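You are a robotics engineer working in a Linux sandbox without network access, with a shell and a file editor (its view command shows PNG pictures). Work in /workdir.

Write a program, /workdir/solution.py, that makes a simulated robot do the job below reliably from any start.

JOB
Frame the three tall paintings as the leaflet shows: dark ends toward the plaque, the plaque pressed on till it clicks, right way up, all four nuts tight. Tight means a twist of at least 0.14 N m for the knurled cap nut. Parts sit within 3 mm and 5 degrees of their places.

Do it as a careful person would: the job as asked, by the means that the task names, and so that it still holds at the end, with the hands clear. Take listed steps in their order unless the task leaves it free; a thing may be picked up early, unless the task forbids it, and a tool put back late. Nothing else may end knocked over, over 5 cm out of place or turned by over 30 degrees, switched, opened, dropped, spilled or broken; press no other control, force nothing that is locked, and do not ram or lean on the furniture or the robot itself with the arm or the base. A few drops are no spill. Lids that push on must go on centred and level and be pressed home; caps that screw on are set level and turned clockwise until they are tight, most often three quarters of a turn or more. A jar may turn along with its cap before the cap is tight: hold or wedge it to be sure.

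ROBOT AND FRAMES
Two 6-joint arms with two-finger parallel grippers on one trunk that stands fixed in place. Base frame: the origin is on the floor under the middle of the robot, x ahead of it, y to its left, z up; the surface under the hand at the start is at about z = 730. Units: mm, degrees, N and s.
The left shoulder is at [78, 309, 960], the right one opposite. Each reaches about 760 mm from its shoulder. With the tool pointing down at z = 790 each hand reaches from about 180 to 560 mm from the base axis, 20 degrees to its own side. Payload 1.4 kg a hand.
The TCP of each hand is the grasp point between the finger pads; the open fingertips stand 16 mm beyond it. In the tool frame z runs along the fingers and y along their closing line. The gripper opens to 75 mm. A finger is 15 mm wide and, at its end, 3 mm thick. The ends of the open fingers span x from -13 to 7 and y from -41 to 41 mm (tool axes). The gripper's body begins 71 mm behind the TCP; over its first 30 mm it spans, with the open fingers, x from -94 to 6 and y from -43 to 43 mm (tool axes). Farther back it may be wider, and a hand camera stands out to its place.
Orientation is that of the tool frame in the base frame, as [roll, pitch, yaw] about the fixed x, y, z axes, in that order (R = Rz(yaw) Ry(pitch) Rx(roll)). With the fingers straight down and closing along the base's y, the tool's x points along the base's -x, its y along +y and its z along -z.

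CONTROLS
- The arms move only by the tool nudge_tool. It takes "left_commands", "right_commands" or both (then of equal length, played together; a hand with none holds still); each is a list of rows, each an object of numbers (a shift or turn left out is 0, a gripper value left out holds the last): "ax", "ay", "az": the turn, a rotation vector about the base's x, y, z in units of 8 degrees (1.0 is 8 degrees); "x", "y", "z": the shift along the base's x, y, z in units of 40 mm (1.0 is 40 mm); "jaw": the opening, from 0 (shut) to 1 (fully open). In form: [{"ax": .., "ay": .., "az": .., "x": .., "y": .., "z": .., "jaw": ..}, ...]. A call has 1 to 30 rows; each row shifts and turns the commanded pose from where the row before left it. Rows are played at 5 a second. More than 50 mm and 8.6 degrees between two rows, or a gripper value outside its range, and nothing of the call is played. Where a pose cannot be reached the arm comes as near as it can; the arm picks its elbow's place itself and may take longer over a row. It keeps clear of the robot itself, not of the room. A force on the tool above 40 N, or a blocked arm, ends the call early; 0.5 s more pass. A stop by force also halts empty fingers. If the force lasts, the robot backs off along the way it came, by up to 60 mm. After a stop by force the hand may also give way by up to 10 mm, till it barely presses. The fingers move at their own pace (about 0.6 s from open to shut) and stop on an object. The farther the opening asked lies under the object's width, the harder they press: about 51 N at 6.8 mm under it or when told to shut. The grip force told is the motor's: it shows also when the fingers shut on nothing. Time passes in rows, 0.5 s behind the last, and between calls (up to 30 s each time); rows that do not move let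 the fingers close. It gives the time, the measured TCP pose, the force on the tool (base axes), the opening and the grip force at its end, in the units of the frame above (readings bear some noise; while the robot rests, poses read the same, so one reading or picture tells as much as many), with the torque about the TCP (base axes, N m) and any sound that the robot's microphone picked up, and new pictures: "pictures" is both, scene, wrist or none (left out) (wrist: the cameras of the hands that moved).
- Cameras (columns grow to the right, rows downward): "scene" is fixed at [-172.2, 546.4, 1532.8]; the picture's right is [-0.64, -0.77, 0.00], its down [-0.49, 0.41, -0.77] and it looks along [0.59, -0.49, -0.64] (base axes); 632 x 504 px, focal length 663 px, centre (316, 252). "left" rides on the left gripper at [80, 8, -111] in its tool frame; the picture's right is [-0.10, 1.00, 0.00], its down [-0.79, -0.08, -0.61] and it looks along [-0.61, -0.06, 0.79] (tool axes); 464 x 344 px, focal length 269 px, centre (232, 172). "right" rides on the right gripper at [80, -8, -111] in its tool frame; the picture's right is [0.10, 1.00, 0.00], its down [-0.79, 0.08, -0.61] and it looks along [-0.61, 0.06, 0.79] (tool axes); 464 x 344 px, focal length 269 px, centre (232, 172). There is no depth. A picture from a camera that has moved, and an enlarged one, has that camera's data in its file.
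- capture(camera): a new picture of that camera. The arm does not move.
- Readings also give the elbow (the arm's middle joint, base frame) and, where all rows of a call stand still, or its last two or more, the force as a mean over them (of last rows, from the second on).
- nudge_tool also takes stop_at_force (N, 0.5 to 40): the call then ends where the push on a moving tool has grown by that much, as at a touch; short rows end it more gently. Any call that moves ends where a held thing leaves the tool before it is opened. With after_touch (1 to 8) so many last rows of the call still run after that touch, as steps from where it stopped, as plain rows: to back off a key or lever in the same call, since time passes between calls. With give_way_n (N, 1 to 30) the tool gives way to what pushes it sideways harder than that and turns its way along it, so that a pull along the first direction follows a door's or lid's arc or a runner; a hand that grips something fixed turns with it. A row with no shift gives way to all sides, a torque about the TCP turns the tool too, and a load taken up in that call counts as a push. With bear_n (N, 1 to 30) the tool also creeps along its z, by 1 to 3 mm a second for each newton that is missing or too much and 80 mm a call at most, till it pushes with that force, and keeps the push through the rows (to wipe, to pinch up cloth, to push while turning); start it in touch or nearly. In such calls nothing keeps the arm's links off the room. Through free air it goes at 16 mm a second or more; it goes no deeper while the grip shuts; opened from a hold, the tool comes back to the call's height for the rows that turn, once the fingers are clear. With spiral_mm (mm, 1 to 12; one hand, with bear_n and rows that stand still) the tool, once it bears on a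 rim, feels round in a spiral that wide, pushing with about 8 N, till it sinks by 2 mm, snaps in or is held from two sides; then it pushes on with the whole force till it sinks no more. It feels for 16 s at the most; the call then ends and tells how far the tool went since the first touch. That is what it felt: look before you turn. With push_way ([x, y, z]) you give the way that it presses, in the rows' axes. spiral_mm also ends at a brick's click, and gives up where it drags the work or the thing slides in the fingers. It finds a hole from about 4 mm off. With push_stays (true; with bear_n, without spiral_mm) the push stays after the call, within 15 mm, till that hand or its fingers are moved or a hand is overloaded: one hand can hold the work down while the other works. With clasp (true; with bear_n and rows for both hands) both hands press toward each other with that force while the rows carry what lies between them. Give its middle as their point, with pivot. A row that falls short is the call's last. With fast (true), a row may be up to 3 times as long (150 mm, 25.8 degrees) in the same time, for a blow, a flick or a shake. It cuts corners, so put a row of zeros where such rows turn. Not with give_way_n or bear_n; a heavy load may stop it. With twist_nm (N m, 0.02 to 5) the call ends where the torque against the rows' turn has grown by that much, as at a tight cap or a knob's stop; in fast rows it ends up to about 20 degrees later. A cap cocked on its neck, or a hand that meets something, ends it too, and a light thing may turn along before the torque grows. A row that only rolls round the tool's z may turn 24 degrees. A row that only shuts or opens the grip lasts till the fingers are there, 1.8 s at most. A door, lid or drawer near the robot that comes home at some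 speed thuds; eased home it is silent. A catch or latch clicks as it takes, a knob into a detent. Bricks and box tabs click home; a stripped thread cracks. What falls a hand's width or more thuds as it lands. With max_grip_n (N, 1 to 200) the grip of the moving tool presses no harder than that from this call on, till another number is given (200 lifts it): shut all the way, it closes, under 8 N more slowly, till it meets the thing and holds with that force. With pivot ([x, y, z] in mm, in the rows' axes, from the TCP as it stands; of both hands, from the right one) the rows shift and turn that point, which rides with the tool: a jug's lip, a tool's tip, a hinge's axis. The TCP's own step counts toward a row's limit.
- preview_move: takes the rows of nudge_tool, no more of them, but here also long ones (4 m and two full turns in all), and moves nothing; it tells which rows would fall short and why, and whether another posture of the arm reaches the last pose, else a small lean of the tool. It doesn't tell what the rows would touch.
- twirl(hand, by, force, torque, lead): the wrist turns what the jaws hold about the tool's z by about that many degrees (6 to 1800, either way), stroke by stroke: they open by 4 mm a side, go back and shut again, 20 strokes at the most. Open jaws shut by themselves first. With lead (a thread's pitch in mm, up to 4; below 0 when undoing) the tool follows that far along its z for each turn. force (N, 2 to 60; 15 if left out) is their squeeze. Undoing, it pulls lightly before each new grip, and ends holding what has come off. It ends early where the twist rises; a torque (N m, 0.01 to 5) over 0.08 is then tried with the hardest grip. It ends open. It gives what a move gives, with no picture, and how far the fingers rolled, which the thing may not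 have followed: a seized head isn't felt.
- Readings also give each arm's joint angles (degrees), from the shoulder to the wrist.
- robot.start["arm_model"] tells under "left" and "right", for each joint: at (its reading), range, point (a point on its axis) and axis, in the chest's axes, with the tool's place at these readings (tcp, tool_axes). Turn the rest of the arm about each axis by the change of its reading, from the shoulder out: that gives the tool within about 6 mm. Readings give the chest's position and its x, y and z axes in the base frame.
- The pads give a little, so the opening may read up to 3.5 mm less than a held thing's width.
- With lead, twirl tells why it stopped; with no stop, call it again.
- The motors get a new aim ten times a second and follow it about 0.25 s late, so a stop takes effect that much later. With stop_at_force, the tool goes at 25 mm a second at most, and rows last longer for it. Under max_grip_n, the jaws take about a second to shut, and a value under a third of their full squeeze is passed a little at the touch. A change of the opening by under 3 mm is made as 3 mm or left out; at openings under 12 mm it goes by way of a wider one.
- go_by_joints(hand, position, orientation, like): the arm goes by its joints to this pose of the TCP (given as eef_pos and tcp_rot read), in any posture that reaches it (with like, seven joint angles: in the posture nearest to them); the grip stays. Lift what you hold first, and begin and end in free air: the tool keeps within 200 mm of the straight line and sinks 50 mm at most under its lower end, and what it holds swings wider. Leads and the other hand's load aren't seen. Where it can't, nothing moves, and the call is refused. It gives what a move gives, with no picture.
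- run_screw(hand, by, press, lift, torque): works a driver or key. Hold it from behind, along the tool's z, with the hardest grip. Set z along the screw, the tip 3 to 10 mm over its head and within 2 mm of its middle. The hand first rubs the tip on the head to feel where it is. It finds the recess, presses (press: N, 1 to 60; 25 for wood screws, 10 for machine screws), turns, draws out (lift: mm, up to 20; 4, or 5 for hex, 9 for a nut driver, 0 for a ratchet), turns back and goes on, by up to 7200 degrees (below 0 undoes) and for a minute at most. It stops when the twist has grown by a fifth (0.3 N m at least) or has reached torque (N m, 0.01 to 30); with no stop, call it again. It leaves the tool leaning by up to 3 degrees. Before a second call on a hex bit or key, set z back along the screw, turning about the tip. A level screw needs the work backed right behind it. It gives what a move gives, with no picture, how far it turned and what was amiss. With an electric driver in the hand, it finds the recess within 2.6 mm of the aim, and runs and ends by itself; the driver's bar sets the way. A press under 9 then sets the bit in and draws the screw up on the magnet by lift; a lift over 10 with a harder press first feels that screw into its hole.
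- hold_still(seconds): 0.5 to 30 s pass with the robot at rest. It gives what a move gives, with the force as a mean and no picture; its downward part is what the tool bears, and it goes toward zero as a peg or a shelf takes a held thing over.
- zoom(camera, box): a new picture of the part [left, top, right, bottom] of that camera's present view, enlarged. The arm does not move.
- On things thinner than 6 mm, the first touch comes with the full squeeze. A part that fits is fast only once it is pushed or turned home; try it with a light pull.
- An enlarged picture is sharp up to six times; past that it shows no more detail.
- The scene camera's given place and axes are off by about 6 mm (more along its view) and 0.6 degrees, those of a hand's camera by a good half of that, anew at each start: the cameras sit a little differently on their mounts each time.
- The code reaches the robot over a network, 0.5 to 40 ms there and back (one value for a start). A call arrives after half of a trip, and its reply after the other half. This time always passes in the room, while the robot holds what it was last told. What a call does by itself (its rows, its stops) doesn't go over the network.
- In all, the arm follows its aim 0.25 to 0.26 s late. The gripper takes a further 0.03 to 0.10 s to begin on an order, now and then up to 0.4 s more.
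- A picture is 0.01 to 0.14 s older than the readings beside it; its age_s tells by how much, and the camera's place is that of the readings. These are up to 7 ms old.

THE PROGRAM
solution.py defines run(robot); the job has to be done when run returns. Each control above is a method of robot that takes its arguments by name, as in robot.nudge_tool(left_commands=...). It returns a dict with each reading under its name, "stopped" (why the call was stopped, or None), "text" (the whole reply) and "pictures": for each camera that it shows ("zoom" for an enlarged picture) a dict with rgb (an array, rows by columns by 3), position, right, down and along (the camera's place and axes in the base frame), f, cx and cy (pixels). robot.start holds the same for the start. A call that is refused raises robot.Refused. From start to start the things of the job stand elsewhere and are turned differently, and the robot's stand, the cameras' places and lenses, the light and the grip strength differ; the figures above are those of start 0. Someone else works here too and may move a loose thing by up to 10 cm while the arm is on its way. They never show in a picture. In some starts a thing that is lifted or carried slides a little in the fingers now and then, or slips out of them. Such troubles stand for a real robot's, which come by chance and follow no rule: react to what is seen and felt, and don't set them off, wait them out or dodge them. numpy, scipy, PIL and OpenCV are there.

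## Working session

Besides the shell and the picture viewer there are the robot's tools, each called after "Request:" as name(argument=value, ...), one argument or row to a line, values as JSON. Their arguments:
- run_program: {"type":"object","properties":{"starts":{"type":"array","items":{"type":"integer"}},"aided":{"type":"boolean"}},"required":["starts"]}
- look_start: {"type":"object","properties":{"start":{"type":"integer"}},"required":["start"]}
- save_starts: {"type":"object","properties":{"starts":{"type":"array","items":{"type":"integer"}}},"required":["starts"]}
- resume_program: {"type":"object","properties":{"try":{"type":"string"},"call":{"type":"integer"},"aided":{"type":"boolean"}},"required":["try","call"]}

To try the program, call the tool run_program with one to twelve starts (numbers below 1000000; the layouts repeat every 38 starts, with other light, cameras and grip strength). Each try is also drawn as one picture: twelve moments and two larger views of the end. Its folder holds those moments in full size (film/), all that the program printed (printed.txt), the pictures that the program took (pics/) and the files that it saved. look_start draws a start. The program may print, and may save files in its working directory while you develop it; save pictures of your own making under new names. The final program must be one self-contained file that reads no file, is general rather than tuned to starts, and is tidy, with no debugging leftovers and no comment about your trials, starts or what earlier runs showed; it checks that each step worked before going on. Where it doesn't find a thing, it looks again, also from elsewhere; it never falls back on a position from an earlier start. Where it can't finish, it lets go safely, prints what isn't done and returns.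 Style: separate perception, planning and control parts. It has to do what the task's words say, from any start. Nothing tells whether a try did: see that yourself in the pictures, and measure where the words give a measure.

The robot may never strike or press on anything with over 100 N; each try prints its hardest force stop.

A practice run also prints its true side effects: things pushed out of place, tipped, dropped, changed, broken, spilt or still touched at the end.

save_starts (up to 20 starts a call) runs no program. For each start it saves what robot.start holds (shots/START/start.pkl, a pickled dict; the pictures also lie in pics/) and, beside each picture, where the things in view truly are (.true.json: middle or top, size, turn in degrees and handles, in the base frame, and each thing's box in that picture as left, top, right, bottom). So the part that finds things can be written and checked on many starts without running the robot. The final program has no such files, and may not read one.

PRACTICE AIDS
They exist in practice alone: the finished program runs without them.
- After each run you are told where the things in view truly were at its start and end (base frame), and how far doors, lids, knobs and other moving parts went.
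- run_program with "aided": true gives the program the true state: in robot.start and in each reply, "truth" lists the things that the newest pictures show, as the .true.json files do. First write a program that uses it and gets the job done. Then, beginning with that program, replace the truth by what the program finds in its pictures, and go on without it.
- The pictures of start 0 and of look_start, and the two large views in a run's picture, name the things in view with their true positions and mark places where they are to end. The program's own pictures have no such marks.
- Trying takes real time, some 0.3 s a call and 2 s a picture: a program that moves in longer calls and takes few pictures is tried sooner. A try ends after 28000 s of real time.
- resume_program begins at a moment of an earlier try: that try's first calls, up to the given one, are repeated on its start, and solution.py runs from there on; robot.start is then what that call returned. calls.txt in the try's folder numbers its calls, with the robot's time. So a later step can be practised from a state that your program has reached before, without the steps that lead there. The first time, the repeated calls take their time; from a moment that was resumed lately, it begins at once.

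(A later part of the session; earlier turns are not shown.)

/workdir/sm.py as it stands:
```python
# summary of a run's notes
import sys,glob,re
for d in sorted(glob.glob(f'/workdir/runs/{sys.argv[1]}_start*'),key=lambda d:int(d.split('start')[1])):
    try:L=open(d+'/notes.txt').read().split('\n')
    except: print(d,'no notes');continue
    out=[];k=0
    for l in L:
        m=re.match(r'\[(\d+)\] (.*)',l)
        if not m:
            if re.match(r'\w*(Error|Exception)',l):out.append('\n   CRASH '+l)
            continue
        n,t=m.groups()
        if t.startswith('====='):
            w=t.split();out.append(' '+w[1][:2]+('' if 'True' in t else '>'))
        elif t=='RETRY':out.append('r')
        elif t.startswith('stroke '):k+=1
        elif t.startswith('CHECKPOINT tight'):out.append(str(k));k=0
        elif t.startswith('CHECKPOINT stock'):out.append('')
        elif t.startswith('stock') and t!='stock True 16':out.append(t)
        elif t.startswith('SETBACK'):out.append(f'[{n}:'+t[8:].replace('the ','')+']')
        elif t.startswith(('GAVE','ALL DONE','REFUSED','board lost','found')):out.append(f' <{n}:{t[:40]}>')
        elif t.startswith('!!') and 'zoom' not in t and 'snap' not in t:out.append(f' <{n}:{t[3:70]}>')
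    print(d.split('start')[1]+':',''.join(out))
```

Request:
run_program(
  starts=[101,102,104,106,107,109,112,113,94,105,111,86],
)

```text
start 101: the program ran to its end; ended at 3477 s after 2546 calls; force stops 0; side effects: none; picture: runs/035_start101/film.png
truly, at the start (base frame, mm): frame back board middle [463.0, 24.0, 752.0], turned -95.0 degrees; mounting cleat middle [402.0, -168.0, 745.0], turned -90.0 degrees; tall orange painting middle [550.0, -260.0, 746.0], turned -90.0 degrees; mounting cleat middle [402.0, -234.0, 745.0], turned -90.0 degrees; tall pink painting middle [539.0, -374.0, 746.0], turned -133.0 degrees; mounting cleat middle [402.0, -300.0, 745.0], turned -90.0 degrees; tall blue painting middle [550.0, -178.0, 746.0], turned -90.0 degrees; long frame rail middle [413.0, 450.0, 748.0], turned -14.0 degrees; short frame rail middle [396.0, 308.0, 750.0], turned -180.0 degrees; long frame rail middle [480.0, 363.0, 750.0], turned 0.0 degrees; short frame rail middle [480.0, 267.0, 750.0], turned 0.0 degrees; title plaque middle [402.0, -358.0, 745.0], turned 0.0 degrees; knurled cap nut middle [333.0, 211.0, 738.0], turned -169.0 degrees; knurled cap nut middle [439.0, 231.0, 746.0], turned -118.0 degrees; knurled cap nut middle [479.0, 201.0, 746.0], turned 73.0 degrees; knurled cap nut middle [567.0, 198.0, 746.0], turned 155.0 degrees
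truly, at the end (base frame, mm): frame back board middle [388.0, 23.0, 752.0], turned -92.0 degrees; tall orange painting middle [399.0, 86.0, 755.0], turned -92.0 degrees; tall pink painting middle [399.0, 23.0, 755.0], turned -91.0 degrees; tall blue painting middle [396.0, -42.0, 755.0], turned -91.0 degrees; long frame rail middle [298.0, 26.0, 753.0], turned -92.0 degrees; short frame rail middle [391.0, 133.0, 753.0], turned 178.0 degrees; long frame rail middle [478.0, 21.0, 753.0], turned -92.0 degrees; short frame rail middle [386.0, -86.0, 753.0], turned -2.0 degrees; title plaque middle [322.0, 25.0, 748.0], turned -92.0 degrees; knurled cap nut middle [302.0, 136.0, 773.0], turned -150.0 degrees; knurled cap nut middle [482.0, 130.0, 773.0], turned -71.0 degrees; knurled cap nut middle [543.0, 114.0, 738.0], turned -73.0 degrees; frame rail board middle [480.0, 305.0, 734.0], turned -90.0 degrees; canvas board middle [480.0, -260.0, 734.0], turned -90.0 degrees
Trying again: the arm was stopped (stopped in row 10 (left hand): the held thing left the tool; the commanded pose is now the measured one)
Trying again: the fingers didn't get around the nut
Trying again: a nut doesn't run down its stud
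Trying again: a nut doesn't run down its stud
Trying again: a nut doesn't run down its stud

start 102: the program ran to its end; ended at 3045 s after 2336 calls; force stops 0; side effects: none; picture: runs/035_start102/film.png
truly, at the start (base frame, mm): frame back board middle [500.0, -80.0, 752.0], turned -90.0 degrees; mounting cleat middle [408.0, -237.0, 745.0], turned 99.0 degrees; tall orange painting middle [550.0, -360.0, 746.0], turned -90.0 degrees; mounting cleat middle [402.0, -334.0, 745.0], turned -90.0 degrees; tall pink painting middle [550.0, -442.0, 746.0], turned -90.0 degrees; mounting cleat middle [402.0, -400.0, 745.0], turned -90.0 degrees; tall blue painting middle [550.0, -278.0, 746.0], turned -90.0 degrees; long frame rail middle [514.0, 309.0, 750.0], turned -6.0 degrees; short frame rail middle [505.0, 214.0, 750.0], turned -6.0 degrees; long frame rail middle [510.0, 261.0, 750.0], turned -6.0 degrees; short frame rail middle [500.0, 166.0, 750.0], turned -6.0 degrees; title plaque middle [359.0, -468.0, 745.0], turned -175.0 degrees; knurled cap nut middle [376.0, 210.0, 746.0], turned 180.0 degrees; knurled cap nut middle [467.0, 112.0, 746.0], turned -96.0 degrees; knurled cap nut middle [504.0, 124.0, 746.0], turned -126.0 degrees; knurled cap nut middle [574.0, 101.0, 746.0], turned -96.0 degrees
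truly, at the end (base frame, mm): frame back board middle [381.0, -63.0, 752.0], turned -91.0 degrees; tall orange painting middle [392.0, 0.0, 755.0], turned -91.0 degrees; tall pink painting middle [392.0, -63.0, 755.0], turned -91.0 degrees; tall blue painting middle [389.0, -127.0, 755.0], turned -91.0 degrees; long frame rail middle [291.0, -61.0, 753.0], turned -91.0 degrees; short frame rail middle [378.0, -172.0, 753.0], turned -1.0 degrees; long frame rail middle [470.0, -64.0, 753.0], turned -91.0 degrees; short frame rail middle [383.0, 47.0, 753.0], turned -1.0 degrees; title plaque middle [315.0, -61.0, 748.0], turned -91.0 degrees; knurled cap nut middle [289.0, -171.0, 773.0], turned -169.0 degrees; knurled cap nut middle [293.0, 49.0, 773.0], turned -55.0 degrees; knurled cap nut middle [473.0, 45.0, 773.0], turned 7.0 degrees; knurled cap nut middle [469.0, -174.0, 773.0], turned -167.0 degrees; canvas board middle [480.0, -360.0, 734.0], turned -90.0 degrees; frame rail board middle [504.0, 204.0, 734.0], turned -96.0 degrees
Trying again: the short rail won't go on

start 104: the program ran to its end; ended at 3124 s after 2337 calls; force stops 0; side effects: none; picture: runs/035_start104/film.png
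truly, at the start (base frame, mm): frame back board middle [465.0, -30.0, 752.0], turned 164.0 degrees; mounting cleat middle [402.0, -218.0, 745.0], turned -90.0 degrees; tall orange painting middle [550.0, -310.0, 746.0], turned -90.0 degrees; mounting cleat middle [402.0, -284.0, 745.0], turned -90.0 degrees; tall pink painting middle [550.0, -392.0, 746.0], turned -90.0 degrees; mounting cleat middle [402.0, -350.0, 745.0], turned -90.0 degrees; tall blue painting middle [550.0, -228.0, 746.0], turned -90.0 degrees; long frame rail middle [514.0, 389.0, 749.0], turned 11.0 degrees; short frame rail middle [409.0, 265.0, 750.0], turned 178.0 degrees; long frame rail middle [480.0, 313.0, 750.0], turned 0.0 degrees; short frame rail middle [480.0, 217.0, 750.0], turned 0.0 degrees; title plaque middle [344.0, -396.0, 745.0], turned -9.0 degrees; knurled cap nut middle [319.0, 183.0, 738.0], turned -136.0 degrees; knurled cap nut middle [453.0, 160.0, 746.0], turned -90.0 degrees; knurled cap nut middle [520.0, 161.0, 746.0], turned 57.0 degrees; knurled cap nut middle [573.0, 159.0, 746.0], turned 13.0 degrees
truly, at the end (base frame, mm): frame back board middle [403.0, -26.0, 752.0], turned 177.0 degrees; tall orange painting middle [465.0, -40.0, 755.0], turned 177.0 degrees; tall pink painting middle [402.0, -37.0, 755.0], turned 177.0 degrees; tall blue painting middle [339.0, -34.0, 755.0], turned 177.0 degrees; long frame rail middle [407.0, 64.0, 753.0], turned -3.0 degrees; short frame rail middle [512.0, -32.0, 753.0], turned 87.0 degrees; long frame rail middle [398.0, -116.0, 753.0], turned -3.0 degrees; short frame rail middle [293.0, -21.0, 753.0], turned -93.0 degrees; title plaque middle [406.0, 39.0, 748.0], turned 177.0 degrees; knurled cap nut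 middle [289.0, -111.0, 773.0], turned -154.0 degrees; knurled cap nut middle [508.0, -121.0, 773.0], turned -36.0 degrees; knurled cap nut middle [517.0, 58.0, 773.0], turned 121.0 degrees; knurled cap nut middle [297.0, 68.0, 773.0], turned 10.0 degrees; canvas board middle [480.0, -310.0, 734.0], turned -90.0 degrees; frame rail board middle [480.0, 255.0, 734.0], turned -90.0 degrees

start 106: the program ran to its end; ended at 4037 s after 3003 calls; force stops 0; side effects: none; picture: runs/035_start106/film.png
truly, at the start (base frame, mm): frame back board middle [538.0, -133.0, 752.0], turned -90.0 degrees; mounting cleat middle [452.0, -318.0, 745.0], turned -90.0 degrees; tall orange painting middle [600.0, -410.0, 746.0], turned -90.0 degrees; mounting cleat middle [452.0, -384.0, 745.0], turned -90.0 degrees; tall pink painting middle [600.0, -492.0, 746.0], turned -90.0 degrees; mounting cleat middle [452.0, -450.0, 745.0], turned -90.0 degrees; tall blue painting middle [600.0, -328.0, 746.0], turned -90.0 degrees; long frame rail middle [525.0, 253.0, 750.0], turned 4.0 degrees; short frame rail middle [531.0, 157.0, 750.0], turned 4.0 degrees; long frame rail middle [528.0, 205.0, 750.0], turned 4.0 degrees; short frame rail middle [534.0, 109.0, 750.0], turned 4.0 degrees; title plaque middle [452.0, -508.0, 745.0], turned 0.0 degrees; knurled cap nut middle [428.0, 45.0, 746.0], turned 61.0 degrees; knurled cap nut middle [476.0, 48.0, 746.0], turned 43.0 degrees; knurled cap nut middle [565.0, 54.0, 746.0], turned -86.0 degrees; knurled cap nut middle [619.0, 58.0, 746.0], turned -86.0 degrees
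truly, at the end (base frame, mm): frame back board middle [417.0, -152.0, 752.0], turned -93.0 degrees; tall orange painting middle [430.0, -89.0, 755.0], turned -93.0 degrees; tall pink painting middle [427.0, -152.0, 755.0], turned -93.0 degrees; tall blue painting middle [422.0, -217.0, 755.0], turned -93.0 degrees; long frame rail middle [506.0, -157.0, 753.0], turned -93.0 degrees; short frame rail middle [423.0, -43.0, 753.0], turned -3.0 degrees; long frame rail middle [326.0, -147.0, 753.0], turned -93.0 degrees; short frame rail middle [411.0, -262.0, 753.0], turned -3.0 degrees; title plaque middle [351.0, -148.0, 748.0], turned -94.0 degrees; knurled cap nut middle [333.0, -37.0, 773.0], turned 20.0 degrees; knurled cap nut middle [500.0, -267.0, 773.0], turned 43.0 degrees; knurled cap nut middle [513.0, -48.0, 773.0], turned -98.0 degrees; knurled cap nut middle [320.0, -257.0, 773.0], turned -145.0 degrees; canvas board middle [530.0, -410.0, 734.0], turned -90.0 degrees; frame rail board middle [532.0, 147.0, 734.0], turned -86.0 degrees
Trying again: the long rail won't go on
Trying again: the long rail won't go on
Trying again: the long rail has slid too far in the fingers
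Trying again: the long rail doesn't sit well in the fingers

start 107: the program ran to its end; ended at 2864 s after 2146 calls; force stops 0; side effects: none; picture: runs/035_start107/film.png
truly, at the start (base frame, mm): frame back board middle [441.0, -68.0, 752.0], turned -92.0 degrees; mounting cleat middle [352.0, -268.0, 745.0], turned -90.0 degrees; tall orange painting middle [500.0, -360.0, 746.0], turned -90.0 degrees; mounting cleat middle [352.0, -334.0, 745.0], turned -90.0 degrees; tall pink painting middle [488.0, -475.0, 746.0], turned 19.0 degrees; mounting cleat middle [352.0, -400.0, 745.0], turned -90.0 degrees; tall blue painting middle [500.0, -278.0, 746.0], turned -90.0 degrees; long frame rail middle [443.0, 310.0, 750.0], turned 1.0 degrees; short frame rail middle [444.0, 214.0, 750.0], turned 1.0 degrees; long frame rail middle [443.0, 262.0, 750.0], turned 1.0 degrees; short frame rail middle [444.0, 166.0, 750.0], turned 1.0 degrees; title plaque middle [352.0, -458.0, 745.0], turned 0.0 degrees; knurled cap nut middle [331.0, 122.0, 746.0], turned 153.0 degrees; knurled cap nut middle [384.0, 120.0, 746.0], turned -170.0 degrees; knurled cap nut middle [472.0, 109.0, 746.0], turned -89.0 degrees; knurled cap nut middle [526.0, 110.0, 746.0], turned -89.0 degrees
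truly, at the end (base frame, mm): frame back board middle [380.0, -58.0, 752.0], turned -88.0 degrees; tall orange painting middle [387.0, 5.0, 755.0], turned -88.0 degrees; tall pink painting middle [391.0, -58.0, 755.0], turned -88.0 degrees; tall blue painting middle [392.0, -122.0, 755.0], turned -88.0 degrees; long frame rail middle [290.0, -62.0, 753.0], turned -87.0 degrees; short frame rail middle [385.0, -167.0, 753.0], turned -178.0 degrees; long frame rail middle [470.0, -54.0, 753.0], turned -88.0 degrees; short frame rail middle [375.0, 52.0, 753.0], turned 2.0 degrees; title plaque middle [314.0, -61.0, 748.0], turned -88.0 degrees; knurled cap nut middle [295.0, -172.0, 773.0], turned 66.0 degrees; knurled cap nut middle [465.0, 56.0, 773.0], turned -114.0 degrees; knurled cap nut middle [286.0, 48.0, 773.0], turned -46.0 degrees; knurled cap nut middle [475.0, -164.0, 773.0], turned -73.0 degrees; canvas board middle [430.0, -360.0, 734.0], turned -90.0 degrees; frame rail board middle [444.0, 204.0, 734.0], turned -89.0 degrees; red tea towel middle [677.0, -515.0, 748.0], its own corners [[714.0, -479.0, 731.0], [626.0, -446.0, 754.0], [590.0, -487.0, 733.0], [682.0, -644.0, 731.0]], 33% lying open

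start 109: the program ran to its end; ended at 2891 s after 2150 calls; force stops 0; side effects: none; picture: runs/035_start109/film.png
truly, at the start (base frame, mm): frame back board middle [535.0, -67.0, 752.0], turned -93.0 degrees; mounting cleat middle [402.0, -268.0, 745.0], turned -90.0 degrees; tall orange painting middle [550.0, -360.0, 746.0], turned -90.0 degrees; mounting cleat middle [402.0, -334.0, 745.0], turned -90.0 degrees; tall pink painting middle [546.0, -467.0, 746.0], turned 21.0 degrees; mounting cleat middle [402.0, -400.0, 745.0], turned -90.0 degrees; tall blue painting middle [550.0, -278.0, 746.0], turned -90.0 degrees; long frame rail middle [505.0, 323.0, 750.0], turned -4.0 degrees; short frame rail middle [499.0, 227.0, 750.0], turned -4.0 degrees; long frame rail middle [502.0, 275.0, 750.0], turned -4.0 degrees; short frame rail middle [496.0, 179.0, 750.0], turned -4.0 degrees; title plaque middle [375.0, -472.0, 745.0], turned 33.0 degrees; knurled cap nut middle [326.0, 130.0, 738.0], turned 165.0 degrees; knurled cap nut middle [480.0, 116.0, 746.0], turned -130.0 degrees; knurled cap nut middle [519.0, 120.0, 746.0], turned -94.0 degrees; knurled cap nut middle [577.0, 106.0, 746.0], turned 107.0 degrees
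truly, at the end (base frame, mm): frame back board middle [378.0, -46.0, 752.0], turned -91.0 degrees; tall orange painting middle [388.0, 17.0, 755.0], turned -90.0 degrees; tall pink painting middle [389.0, -47.0, 755.0], turned -91.0 degrees; tall blue painting middle [387.0, -111.0, 755.0], turned -91.0 degrees; long frame rail middle [288.0, -45.0, 753.0], turned -91.0 degrees; short frame rail middle [379.0, 64.0, 753.0], turned -1.0 degrees; long frame rail middle [468.0, -47.0, 753.0], turned -91.0 degrees; short frame rail middle [377.0, -156.0, 753.0], turned -1.0 degrees; title plaque middle [312.0, -46.0, 748.0], turned -90.0 degrees; knurled cap nut middle [289.0, 65.0, 773.0], turned 161.0 degrees; knurled cap nut middle [469.0, 63.0, 773.0], turned -98.0 degrees; knurled cap nut middle [467.0, -157.0, 773.0], turned 22.0 degrees; knurled cap nut middle [287.0, -155.0, 773.0], turned 57.0 degrees; canvas board middle [480.0, -360.0, 734.0], turned -90.0 degrees; frame rail board middle [498.0, 217.0, 734.0], turned -94.0 degrees

start 112: the program ran to its end; ended at 2709 s after 1981 calls; force stops 0; side effects: none; picture: runs/035_start112/film.png
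truly, at the start (base frame, mm): frame back board middle [435.0, -124.0, 752.0], turned -83.0 degrees; mounting cleat middle [352.0, -318.0, 745.0], turned -90.0 degrees; tall orange painting middle [500.0, -410.0, 746.0], turned -90.0 degrees; mounting cleat middle [352.0, -384.0, 745.0], turned -90.0 degrees; tall pink painting middle [500.0, -492.0, 746.0], turned -90.0 degrees; mounting cleat middle [352.0, -450.0, 745.0], turned -90.0 degrees; tall blue painting middle [500.0, -328.0, 746.0], turned -90.0 degrees; long frame rail middle [461.0, 295.0, 749.0], turned 22.0 degrees; short frame rail middle [430.0, 165.0, 750.0], turned 0.0 degrees; long frame rail middle [430.0, 213.0, 750.0], turned 0.0 degrees; short frame rail middle [430.0, 117.0, 750.0], turned 0.0 degrees; title plaque middle [352.0, -508.0, 745.0], turned 0.0 degrees; knurled cap nut middle [336.0, 43.0, 746.0], turned 112.0 degrees; knurled cap nut middle [403.0, 60.0, 746.0], turned -90.0 degrees; knurled cap nut middle [457.0, 60.0, 746.0], turned -90.0 degrees; knurled cap nut middle [511.0, 60.0, 746.0], turned -90.0 degrees
truly, at the end (base frame, mm): frame back board middle [389.0, -141.0, 752.0], turned -80.0 degrees; tall orange painting middle [387.0, -77.0, 755.0], turned -80.0 degrees; tall pink painting middle [399.0, -140.0, 755.0], turned -81.0 degrees; tall blue painting middle [409.0, -202.0, 755.0], turned -81.0 degrees; long frame rail middle [300.0, -156.0, 753.0], turned -80.0 degrees; short frame rail middle [370.0, -33.0, 753.0], turned 10.0 degrees; long frame rail middle [478.0, -126.0, 753.0], turned -80.0 degrees; short frame rail middle [407.0, -249.0, 753.0], turned 10.0 degrees; title plaque middle [324.0, -152.0, 748.0], turned -81.0 degrees; knurled cap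 nut middle [282.0, -47.0, 773.0], turned -144.0 degrees; knurled cap nut middle [459.0, -17.0, 773.0], turned -32.0 degrees; knurled cap nut middle [496.0, -234.0, 773.0], turned -85.0 degrees; knurled cap nut middle [319.0, -264.0, 773.0], turned 47.0 degrees; canvas board middle [430.0, -410.0, 734.0], turned -90.0 degrees; frame rail board middle [430.0, 155.0, 734.0], turned -90.0 degrees; red tea towel middle [677.0, -565.0, 748.0], its own corners [[714.0, -529.0, 731.0], [626.0, -496.0, 754.0], [590.0, -537.0, 733.0], [682.0, -694.0, 731.0]], 33% lying open

start 113: the program ran to its end; ended at 2659 s after 1948 calls; force stops 0; side effects: none; picture: runs/035_start113/film.png
truly, at the start (base frame, mm): frame back board middle [427.0, -134.0, 752.0], turned -90.0 degrees; mounting cleat middle [352.0, -318.0, 745.0], turned -90.0 degrees; tall orange painting middle [500.0, -410.0, 746.0], turned -90.0 degrees; mounting cleat middle [352.0, -384.0, 745.0], turned -90.0 degrees; tall pink painting middle [500.0, -492.0, 746.0], turned -90.0 degrees; mounting cleat middle [352.0, -450.0, 745.0], turned -90.0 degrees; tall blue painting middle [500.0, -328.0, 746.0], turned -90.0 degrees; long frame rail middle [381.0, 257.0, 750.0], turned 177.0 degrees; short frame rail middle [442.0, 173.0, 750.0], turned -2.0 degrees; long frame rail middle [444.0, 221.0, 750.0], turned -2.0 degrees; short frame rail middle [440.0, 125.0, 750.0], turned -2.0 degrees; title plaque middle [347.0, -525.0, 745.0], turned -88.0 degrees; knurled cap nut middle [348.0, 49.0, 746.0], turned 119.0 degrees; knurled cap nut middle [393.0, 86.0, 746.0], turned 27.0 degrees; knurled cap nut middle [480.0, 46.0, 746.0], turned -148.0 degrees; knurled cap nut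 middle [522.0, 80.0, 746.0], turned 158.0 degrees
truly, at the end (base frame, mm): frame back board middle [387.0, -151.0, 752.0], turned -90.0 degrees; tall orange painting middle [396.0, -88.0, 755.0], turned -90.0 degrees; tall pink painting middle [398.0, -151.0, 755.0], turned -90.0 degrees; tall blue painting middle [396.0, -215.0, 755.0], turned -90.0 degrees; long frame rail middle [296.0, -150.0, 753.0], turned 90.0 degrees; short frame rail middle [387.0, -41.0, 753.0], turned 0.0 degrees; long frame rail middle [476.0, -151.0, 753.0], turned 90.0 degrees; short frame rail middle [386.0, -260.0, 753.0], turned 0.0 degrees; title plaque middle [321.0, -151.0, 748.0], turned -91.0 degrees; knurled cap nut middle [297.0, -41.0, 773.0], turned -160.0 degrees; knurled cap nut middle [296.0, -261.0, 773.0], turned -43.0 degrees; knurled cap nut middle [476.0, -261.0, 773.0], turned -171.0 degrees; knurled cap nut middle [477.0, -41.0, 773.0], turned -172.0 degrees; canvas board middle [430.0, -410.0, 734.0], turned -90.0 degrees; frame rail board middle [442.0, 163.0, 734.0], turned -92.0 degrees; red tea towel middle [677.0, -565.0, 748.0], its own corners [[714.0, -529.0, 731.0], [626.0, -496.0, 754.0], [590.0, -537.0, 733.0], [682.0, -694.0, 731.0]], 33% lying open

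start 94: the program ran to its end; ended at 3367 s after 2560 calls; force stops 0; side effects: none; picture: runs/035_start94/film.png
truly, at the start (base frame, mm): frame back board middle [508.0, 21.0, 752.0], turned 11.0 degrees; mounting cleat middle [467.0, -152.0, 745.0], turned 82.0 degrees; tall orange painting middle [600.0, -260.0, 746.0], turned -90.0 degrees; mounting cleat middle [452.0, -234.0, 745.0], turned -90.0 degrees; tall pink painting middle [600.0, -342.0, 746.0], turned -90.0 degrees; mounting cleat middle [445.0, -308.0, 745.0], turned 83.0 degrees; tall blue painting middle [600.0, -178.0, 746.0], turned -90.0 degrees; long frame rail middle [519.0, 413.0, 750.0], turned 1.0 degrees; short frame rail middle [521.0, 317.0, 750.0], turned 1.0 degrees; long frame rail middle [520.0, 365.0, 750.0], turned 1.0 degrees; short frame rail middle [522.0, 269.0, 750.0], turned 1.0 degrees; title plaque middle [452.0, -358.0, 745.0], turned 0.0 degrees; knurled cap nut middle [368.0, 287.0, 739.0], turned -97.0 degrees; knurled cap nut middle [484.0, 193.0, 746.0], turned 90.0 degrees; knurled cap nut middle [555.0, 184.0, 746.0], turned -137.0 degrees; knurled cap nut middle [603.0, 213.0, 746.0], turned -89.0 degrees
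truly, at the end (base frame, mm): frame back board middle [437.0, 19.0, 752.0], turned 2.0 degrees; tall orange painting middle [374.0, 27.0, 755.0], turned 2.0 degrees; tall pink painting middle [436.0, 30.0, 755.0], turned 2.0 degrees; tall blue painting middle [500.0, 31.0, 755.0], turned 2.0 degrees; long frame rail middle [440.0, -70.0, 753.0], turned 2.0 degrees; short frame rail middle [327.0, 16.0, 753.0], turned -88.0 degrees; long frame rail middle [434.0, 110.0, 753.0], turned 2.0 degrees; short frame rail middle [547.0, 24.0, 753.0], turned -88.0 degrees; title plaque middle [439.0, -47.0, 748.0], turned 1.0 degrees; knurled cap nut middle [324.0, 106.0, 773.0], turned 132.0 degrees; knurled cap nut middle [544.0, 113.0, 773.0], turned -171.0 degrees; knurled cap nut middle [550.0, -67.0, 773.0], turned -80.0 degrees; frame rail board middle [521.0, 307.0, 734.0], turned -89.0 degrees; canvas board middle [530.0, -260.0, 734.0], turned -90.0 degrees

start 105: the program ran to its end; ended at 2979 s after 2175 calls; force stops 0; side effects: none; picture: runs/035_start105/film.png
truly, at the start (base frame, mm): frame back board middle [392.0, 3.0, 752.0], turned -170.0 degrees; mounting cleat middle [352.0, -168.0, 745.0], turned -90.0 degrees; tall orange painting middle [500.0, -260.0, 746.0], turned -90.0 degrees; mounting cleat middle [352.0, -234.0, 745.0], turned -90.0 degrees; tall pink painting middle [485.0, -360.0, 746.0], turned -78.0 degrees; mounting cleat middle [352.0, -300.0, 745.0], turned -90.0 degrees; tall blue painting middle [500.0, -178.0, 746.0], turned -90.0 degrees; long frame rail middle [356.0, 442.0, 747.0], turned 172.0 degrees; short frame rail middle [427.0, 309.0, 750.0], turned -2.0 degrees; long frame rail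 middle [429.0, 357.0, 750.0], turned -2.0 degrees; short frame rail middle [434.0, 250.0, 750.0], turned 170.0 degrees; title plaque middle [352.0, -358.0, 745.0], turned 0.0 degrees; knurled cap nut middle [279.0, 245.0, 739.0], turned -99.0 degrees; knurled cap nut middle [397.0, 205.0, 746.0], turned -92.0 degrees; knurled cap nut middle [451.0, 203.0, 746.0], turned -92.0 degrees; knurled cap nut middle [505.0, 202.0, 746.0], turned -92.0 degrees
truly, at the end (base frame, mm): frame back board middle [385.0, -5.0, 752.0], turned -178.0 degrees; tall orange painting middle [448.0, -13.0, 755.0], turned -178.0 degrees; tall pink painting middle [384.0, -16.0, 755.0], turned -178.0 degrees; tall blue painting middle [321.0, -18.0, 755.0], turned -178.0 degrees; long frame rail middle [382.0, 85.0, 753.0], turned -178.0 degrees; short frame rail middle [494.0, -1.0, 753.0], turned -88.0 degrees; long frame rail middle [388.0, -95.0, 753.0], turned 2.0 degrees; short frame rail middle [275.0, -9.0, 753.0], turned 92.0 degrees; title plaque middle [382.0, 61.0, 748.0], turned -178.0 degrees; knurled cap nut middle [272.0, 82.0, 773.0], turned -66.0 degrees; knurled cap nut middle [278.0, -98.0, 773.0], turned -103.0 degrees; knurled cap nut middle [498.0, -91.0, 773.0], turned -152.0 degrees; knurled cap nut middle [492.0, 89.0, 773.0], turned -47.0 degrees; frame rail board middle [427.0, 299.0, 734.0], turned -92.0 degrees; canvas board middle [430.0, -260.0, 734.0], turned -90.0 degrees; red tea towel middle [678.0, -415.0, 748.0], its own corners [[714.0, -379.0, 731.0], [626.0, -345.0, 754.0], [590.0, -387.0, 733.0], [682.0, -544.0, 731.0]], 33% lying open

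start 111: the program ran to its end; ended at 3147 s after 2362 calls; force stops 0; side effects: none; picture: runs/035_start111/film.png
truly, at the start (base frame, mm): frame back board middle [528.0, -33.0, 752.0], turned -95.0 degrees; mounting cleat middle [399.0, -214.0, 745.0], turned 68.0 degrees; tall orange painting middle [600.0, -310.0, 746.0], turned -90.0 degrees; mounting cleat middle [452.0, -284.0, 745.0], turned -90.0 degrees; tall pink painting middle [600.0, -392.0, 746.0], turned -90.0 degrees; mounting cleat middle [452.0, -350.0, 745.0], turned -90.0 degrees; tall blue painting middle [600.0, -228.0, 746.0], turned -90.0 degrees; long frame rail middle [530.0, 361.0, 750.0], turned 0.0 degrees; short frame rail middle [369.0, 134.0, 739.0], turned 89.0 degrees; long frame rail middle [530.0, 313.0, 750.0], turned 0.0 degrees; short frame rail middle [530.0, 217.0, 750.0], turned 0.0 degrees; title plaque middle [452.0, -408.0, 745.0], turned 0.0 degrees; knurled cap nut middle [459.0, 144.0, 746.0], turned -94.0 degrees; knurled cap nut middle [503.0, 160.0, 746.0], turned -90.0 degrees; knurled cap nut middle [557.0, 160.0, 746.0], turned -90.0 degrees; knurled cap nut middle [605.0, 259.0, 746.0], turned -140.0 degrees
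truly, at the end (base frame, mm): frame back board middle [418.0, -38.0, 752.0], turned -95.0 degrees; tall orange painting middle [434.0, 25.0, 755.0], turned -95.0 degrees; tall pink painting middle [429.0, -39.0, 755.0], turned -94.0 degrees; tall blue painting middle [423.0, -102.0, 755.0], turned -95.0 degrees; long frame rail middle [328.0, -30.0, 753.0], turned -95.0 degrees; short frame rail middle [427.0, 72.0, 753.0], turned 175.0 degrees; long frame rail middle [508.0, -45.0, 753.0], turned -95.0 degrees; short frame rail middle [409.0, -147.0, 753.0], turned -5.0 degrees; title plaque middle [353.0, -32.0, 748.0], turned -95.0 degrees; knurled cap nut middle [499.0, -154.0, 773.0], turned -27.0 degrees; knurled cap nut middle [337.0, 79.0, 773.0], turned -78.0 degrees; knurled cap nut middle [517.0, 65.0, 773.0], turned -104.0 degrees; knurled cap nut middle [320.0, -140.0, 773.0], turned 165.0 degrees; canvas board middle [530.0, -310.0, 734.0], turned -90.0 degrees; frame rail board middle [530.0, 255.0, 734.0], turned -90.0 degrees

start 86: the program ran to its end; ended at 2865 s after 2084 calls; force stops 0; side effects: none; picture: runs/035_start86/film.png
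truly, at the start (base frame, mm): frame back board middle [475.0, 10.0, 752.0], turned -85.0 degrees; mounting cleat middle [352.0, -168.0, 745.0], turned -90.0 degrees; tall orange painting middle [500.0, -260.0, 746.0], turned -90.0 degrees; mounting cleat middle [352.0, -234.0, 745.0], turned -90.0 degrees; tall pink painting middle [500.0, -342.0, 746.0], turned -90.0 degrees; mounting cleat middle [352.0, -300.0, 745.0], turned -90.0 degrees; tall blue painting middle [500.0, -178.0, 746.0], turned -90.0 degrees; long frame rail middle [389.0, 456.0, 739.0], turned -4.0 degrees; short frame rail middle [430.0, 315.0, 750.0], turned 0.0 degrees; long frame rail middle [430.0, 363.0, 750.0], turned 0.0 degrees; short frame rail middle [430.0, 267.0, 750.0], turned 0.0 degrees; title plaque middle [352.0, -358.0, 745.0], turned 0.0 degrees; knurled cap nut middle [270.0, 264.0, 738.0], turned -146.0 degrees; knurled cap nut middle [403.0, 210.0, 746.0], turned -90.0 degrees; knurled cap nut middle [439.0, 218.0, 746.0], turned -19.0 degrees; knurled cap nut middle [511.0, 210.0, 746.0], turned -90.0 degrees
truly, at the end (base frame, mm): frame back board middle [380.0, 10.0, 752.0], turned -91.0 degrees; tall orange painting middle [389.0, 74.0, 755.0], turned -90.0 degrees; tall pink painting middle [390.0, 10.0, 755.0], turned -90.0 degrees; tall blue painting middle [389.0, -54.0, 755.0], turned -90.0 degrees; long frame rail middle [289.0, 11.0, 753.0], turned -90.0 degrees; short frame rail middle [380.0, 120.0, 753.0], turned -1.0 degrees; long frame rail middle [470.0, 10.0, 753.0], turned -91.0 degrees; short frame rail middle [379.0, -99.0, 753.0], turned -1.0 degrees; title plaque middle [314.0, 11.0, 748.0], turned -91.0 degrees; knurled cap nut middle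 [289.0, -99.0, 773.0], turned -95.0 degrees; knurled cap nut middle [469.0, -100.0, 773.0], turned -143.0 degrees; knurled cap nut middle [471.0, 120.0, 773.0], turned 29.0 degrees; knurled cap nut middle [291.0, 121.0, 773.0], turned -54.0 degrees; frame rail board middle [430.0, 307.0, 734.0], turned -90.0 degrees; canvas board middle [430.0, -260.0, 734.0], turned -90.0 degrees; red tea towel middle [678.0, -415.0, 748.0], its own corners [[714.0, -379.0, 731.0], [626.0, -345.0, 754.0], [590.0, -387.0, 733.0], [682.0, -544.0, 731.0]], 33% lying open
```

```bash
cd /workdir && python3 sm.py 035 | cut -c1-700
```

```text
86:  cl cl cl or pi bl pl> pl lo lo> lo sh sh nu> nu> nu12 <1285:found nut [263.39 210.49 737.76] 0.49 Fa> nu11 nu12 nu12 <2084:ALL DONE []>
94:  clr cl clr or pi bl pl lo lo sh> shr sh nu16 nurrrr12 nu> nu12 nu> nurrrr <2533:nudge_tool stopped in row 2 (right hand): the held thing left the t>16 <2560:ALL DONE []>
101:  cl cl cl or pi <396:found blue painting [ 507.18 -238.42  74> bl pl> pl lo lo sh sh nu <821:nudge_tool stopped in row 10 (left hand): the held thing left the t>[823:arm was stopped (stopped in row 10 (left hand): held thing left tool; commanded pose is now measured one)] nu[870:fingers didn't get around nut] nu12 nu12 nu[1723:a nut doesn't run down its stud][1800:a nut doesn't run down its stud][1879:a nut doesn't run down its stud]25 <1946:found nut [529.31 151.25 736.69] 176.11 > nu> nu> nu> nu> nu> nu> nu> nu> nu> nu> nu> <2546:GAVE UP ["a nut isn't fitted"]>
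102:  cl cl cl or pi bl pl lo lo sh> sh> sh <713:nudge_tool None ["left hand out of reach, approached as far as the > <717:nudge_tool None ["left hand out of reach, approached as far as the >r <722:nudge_tool None ["left hand out of reach, approached as far as the > <733:nudge_tool None ["left hand out of reach, approached as far as the > <737:nudge_tool None ["left hand out of reach, approached as far as the >r <746:nudge_tool None ["left hand out of reach, approached as far as the > <750:nudge_tool None ["left hand out of reach, approached as far as the >r <759:nudge_tool None ["left hand out of reach, approached as far as the > <763:nudge_tool None ["left hand out of reach, approached as 
104:  cl cl cl or> or pi> pi bl> bl pl> pl lo lo sh shrrrrrrr nu12 nu15 nu> nu> nu12 nu12 <2337:ALL DONE []>
105:  cl cl cl or> or pi> pi bl> bl pl> plr lo lo sh sh nu12 nu12 nu> nu12 nu> nu> nu12 <2175:ALL DONE []>
106:  cl cl cl or pi bl pl lo> lorrrrrrrr[743:long rail won't go on] lorrrrrrrr[951:long rail won't go on] lo> lo lorrrrr[1227:long rail has slid too far in fingers] lorrrr[1369:long rail doesn't sit well in fingers] lorrr sh sh nu11 nur12 nu <2644:nudge_tool stopped in row 4 (right hand): the held thing left the t>16 nu> nu11 <3003:ALL DONE []>
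107:  cl cl cl or pi> pi bl pl> pl lor lo sh> sh> sh sh nu> nu> nu12 nu12 nur12 nu12 <2146:ALL DONE []>
109:  cl cl cl or pi> pi bl pl> pl lo lo sh sh nu> nu> nu12 nu12 nu12 nu12 <2150:ALL DONE []>
111:  sh> clr cl cl or pi bl pl> pl lo> lo lo shrr sh> sh nu> nu12 nu12 nu19 nur12 <2362:ALL DONE []>
112:  cl cl cl or pi bl pl lo lo sh sh nu> nu12 nu12 nu12 nu12 <1981:ALL DONE []>
113:  cl cl cl or pi bl pl lo> lo lor sh> sh sh nu12 nu11 nu12 nu12 <1948:ALL DONE []>
```

```bash
cd /workdir && ls; ls -d runs/* 2>/dev/null | tail -20; cat nn.sh; wc -l src/*.py | tail -40
```

```text
an1.py
an10.py
an11.py
an12.py
an13.py
an14.py
an15.py
an16.py
an17.py
an18.py
an19.py
an2.py
an20.py
an21.py
an22.py
an23.py
an24.py
an25.py
an26.py
an27.py
an28.py
an29.py
an3.py
an30.py
an31.py
an32.py
an33.py
an34.py
an35.py
an36.py
an4.py
an40.py
an41.py
an5.py
an50.py
an51.py
an52.py
an53.py
an54.py
an55.py
an56.py
an5b.py
an6.py
an60.py
an61.py
an62.py
an63.py
an7.py
an70.py
an71.py
an72.py
an73.py
an74.py
an75.py
an76.py
an77.py
an78.py
an79.py
an8.py
an80.py
an81.py
an82.py
an83.py
an84.py
an85.py
an86.py
an9.py
build.sh
cal.pkl
dev.py
devp.py
e1.py
e2.py
e3.py
e4.py
e5.py
e6.py
e7.py
ed.py
fake.py
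final.sh
fits.pkl
fits2.pkl
fits3.pkl
kin0.py
lay.py
lib41.py
lib53.py
mont.py
mp.py
nn.sh
pics
plot.py
pv.py
runs
shots
sm.py
solution.py
src
src_027
src_030
src_031
src_033
src_035
start0
truth.py
v
runs/033_start89
runs/033_start91
runs/033_start92
runs/033_start96
runs/033_start97
runs/033_start98
runs/033_start99
runs/034_start97
runs/035_start101
runs/035_start102
runs/035_start104
runs/035_start105
runs/035_start106
runs/035_start107
runs/035_start109
runs/035_start111
runs/035_start112
runs/035_start113
runs/035_start86
runs/035_start94
n () 
{ 
    grep -v -E 'steer|zoom' runs/$1/notes.txt | awk -F'[][]' -v a=$2 -v b=$3 '$2>=a && $2<=b' | cut -c1-${4:-140}
}
   146 src/a_geom.py
   224 src/b_shapes.py
   129 src/c_track.py
   272 src/d_world.py
    56 src/dev_fit.py
   101 src/dev_main.py
    17 src/dev_rec.py
   317 src/e_find.py
    20 src/exp10.py
    16 src/exp11.py
    16 src/exp12.py
    13 src/exp13.py
    17 src/exp14.py
    34 src/exp15.py
    31 src/exp16.py
    31 src/exp17.py
    22 src/exp18.py
    22 src/exp19.py
    46 src/exp2.py
    27 src/exp20.py
    46 src/exp3.py
    43 src/exp4.py
    53 src/exp5.py
    33 src/exp6.py
    11 src/exp7.py
    14 src/exp8.py
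    15 src/exp9.py
   485 src/f_plan.py
   206 src/g_control.py
   670 src/h_job.py
  3133 total
```

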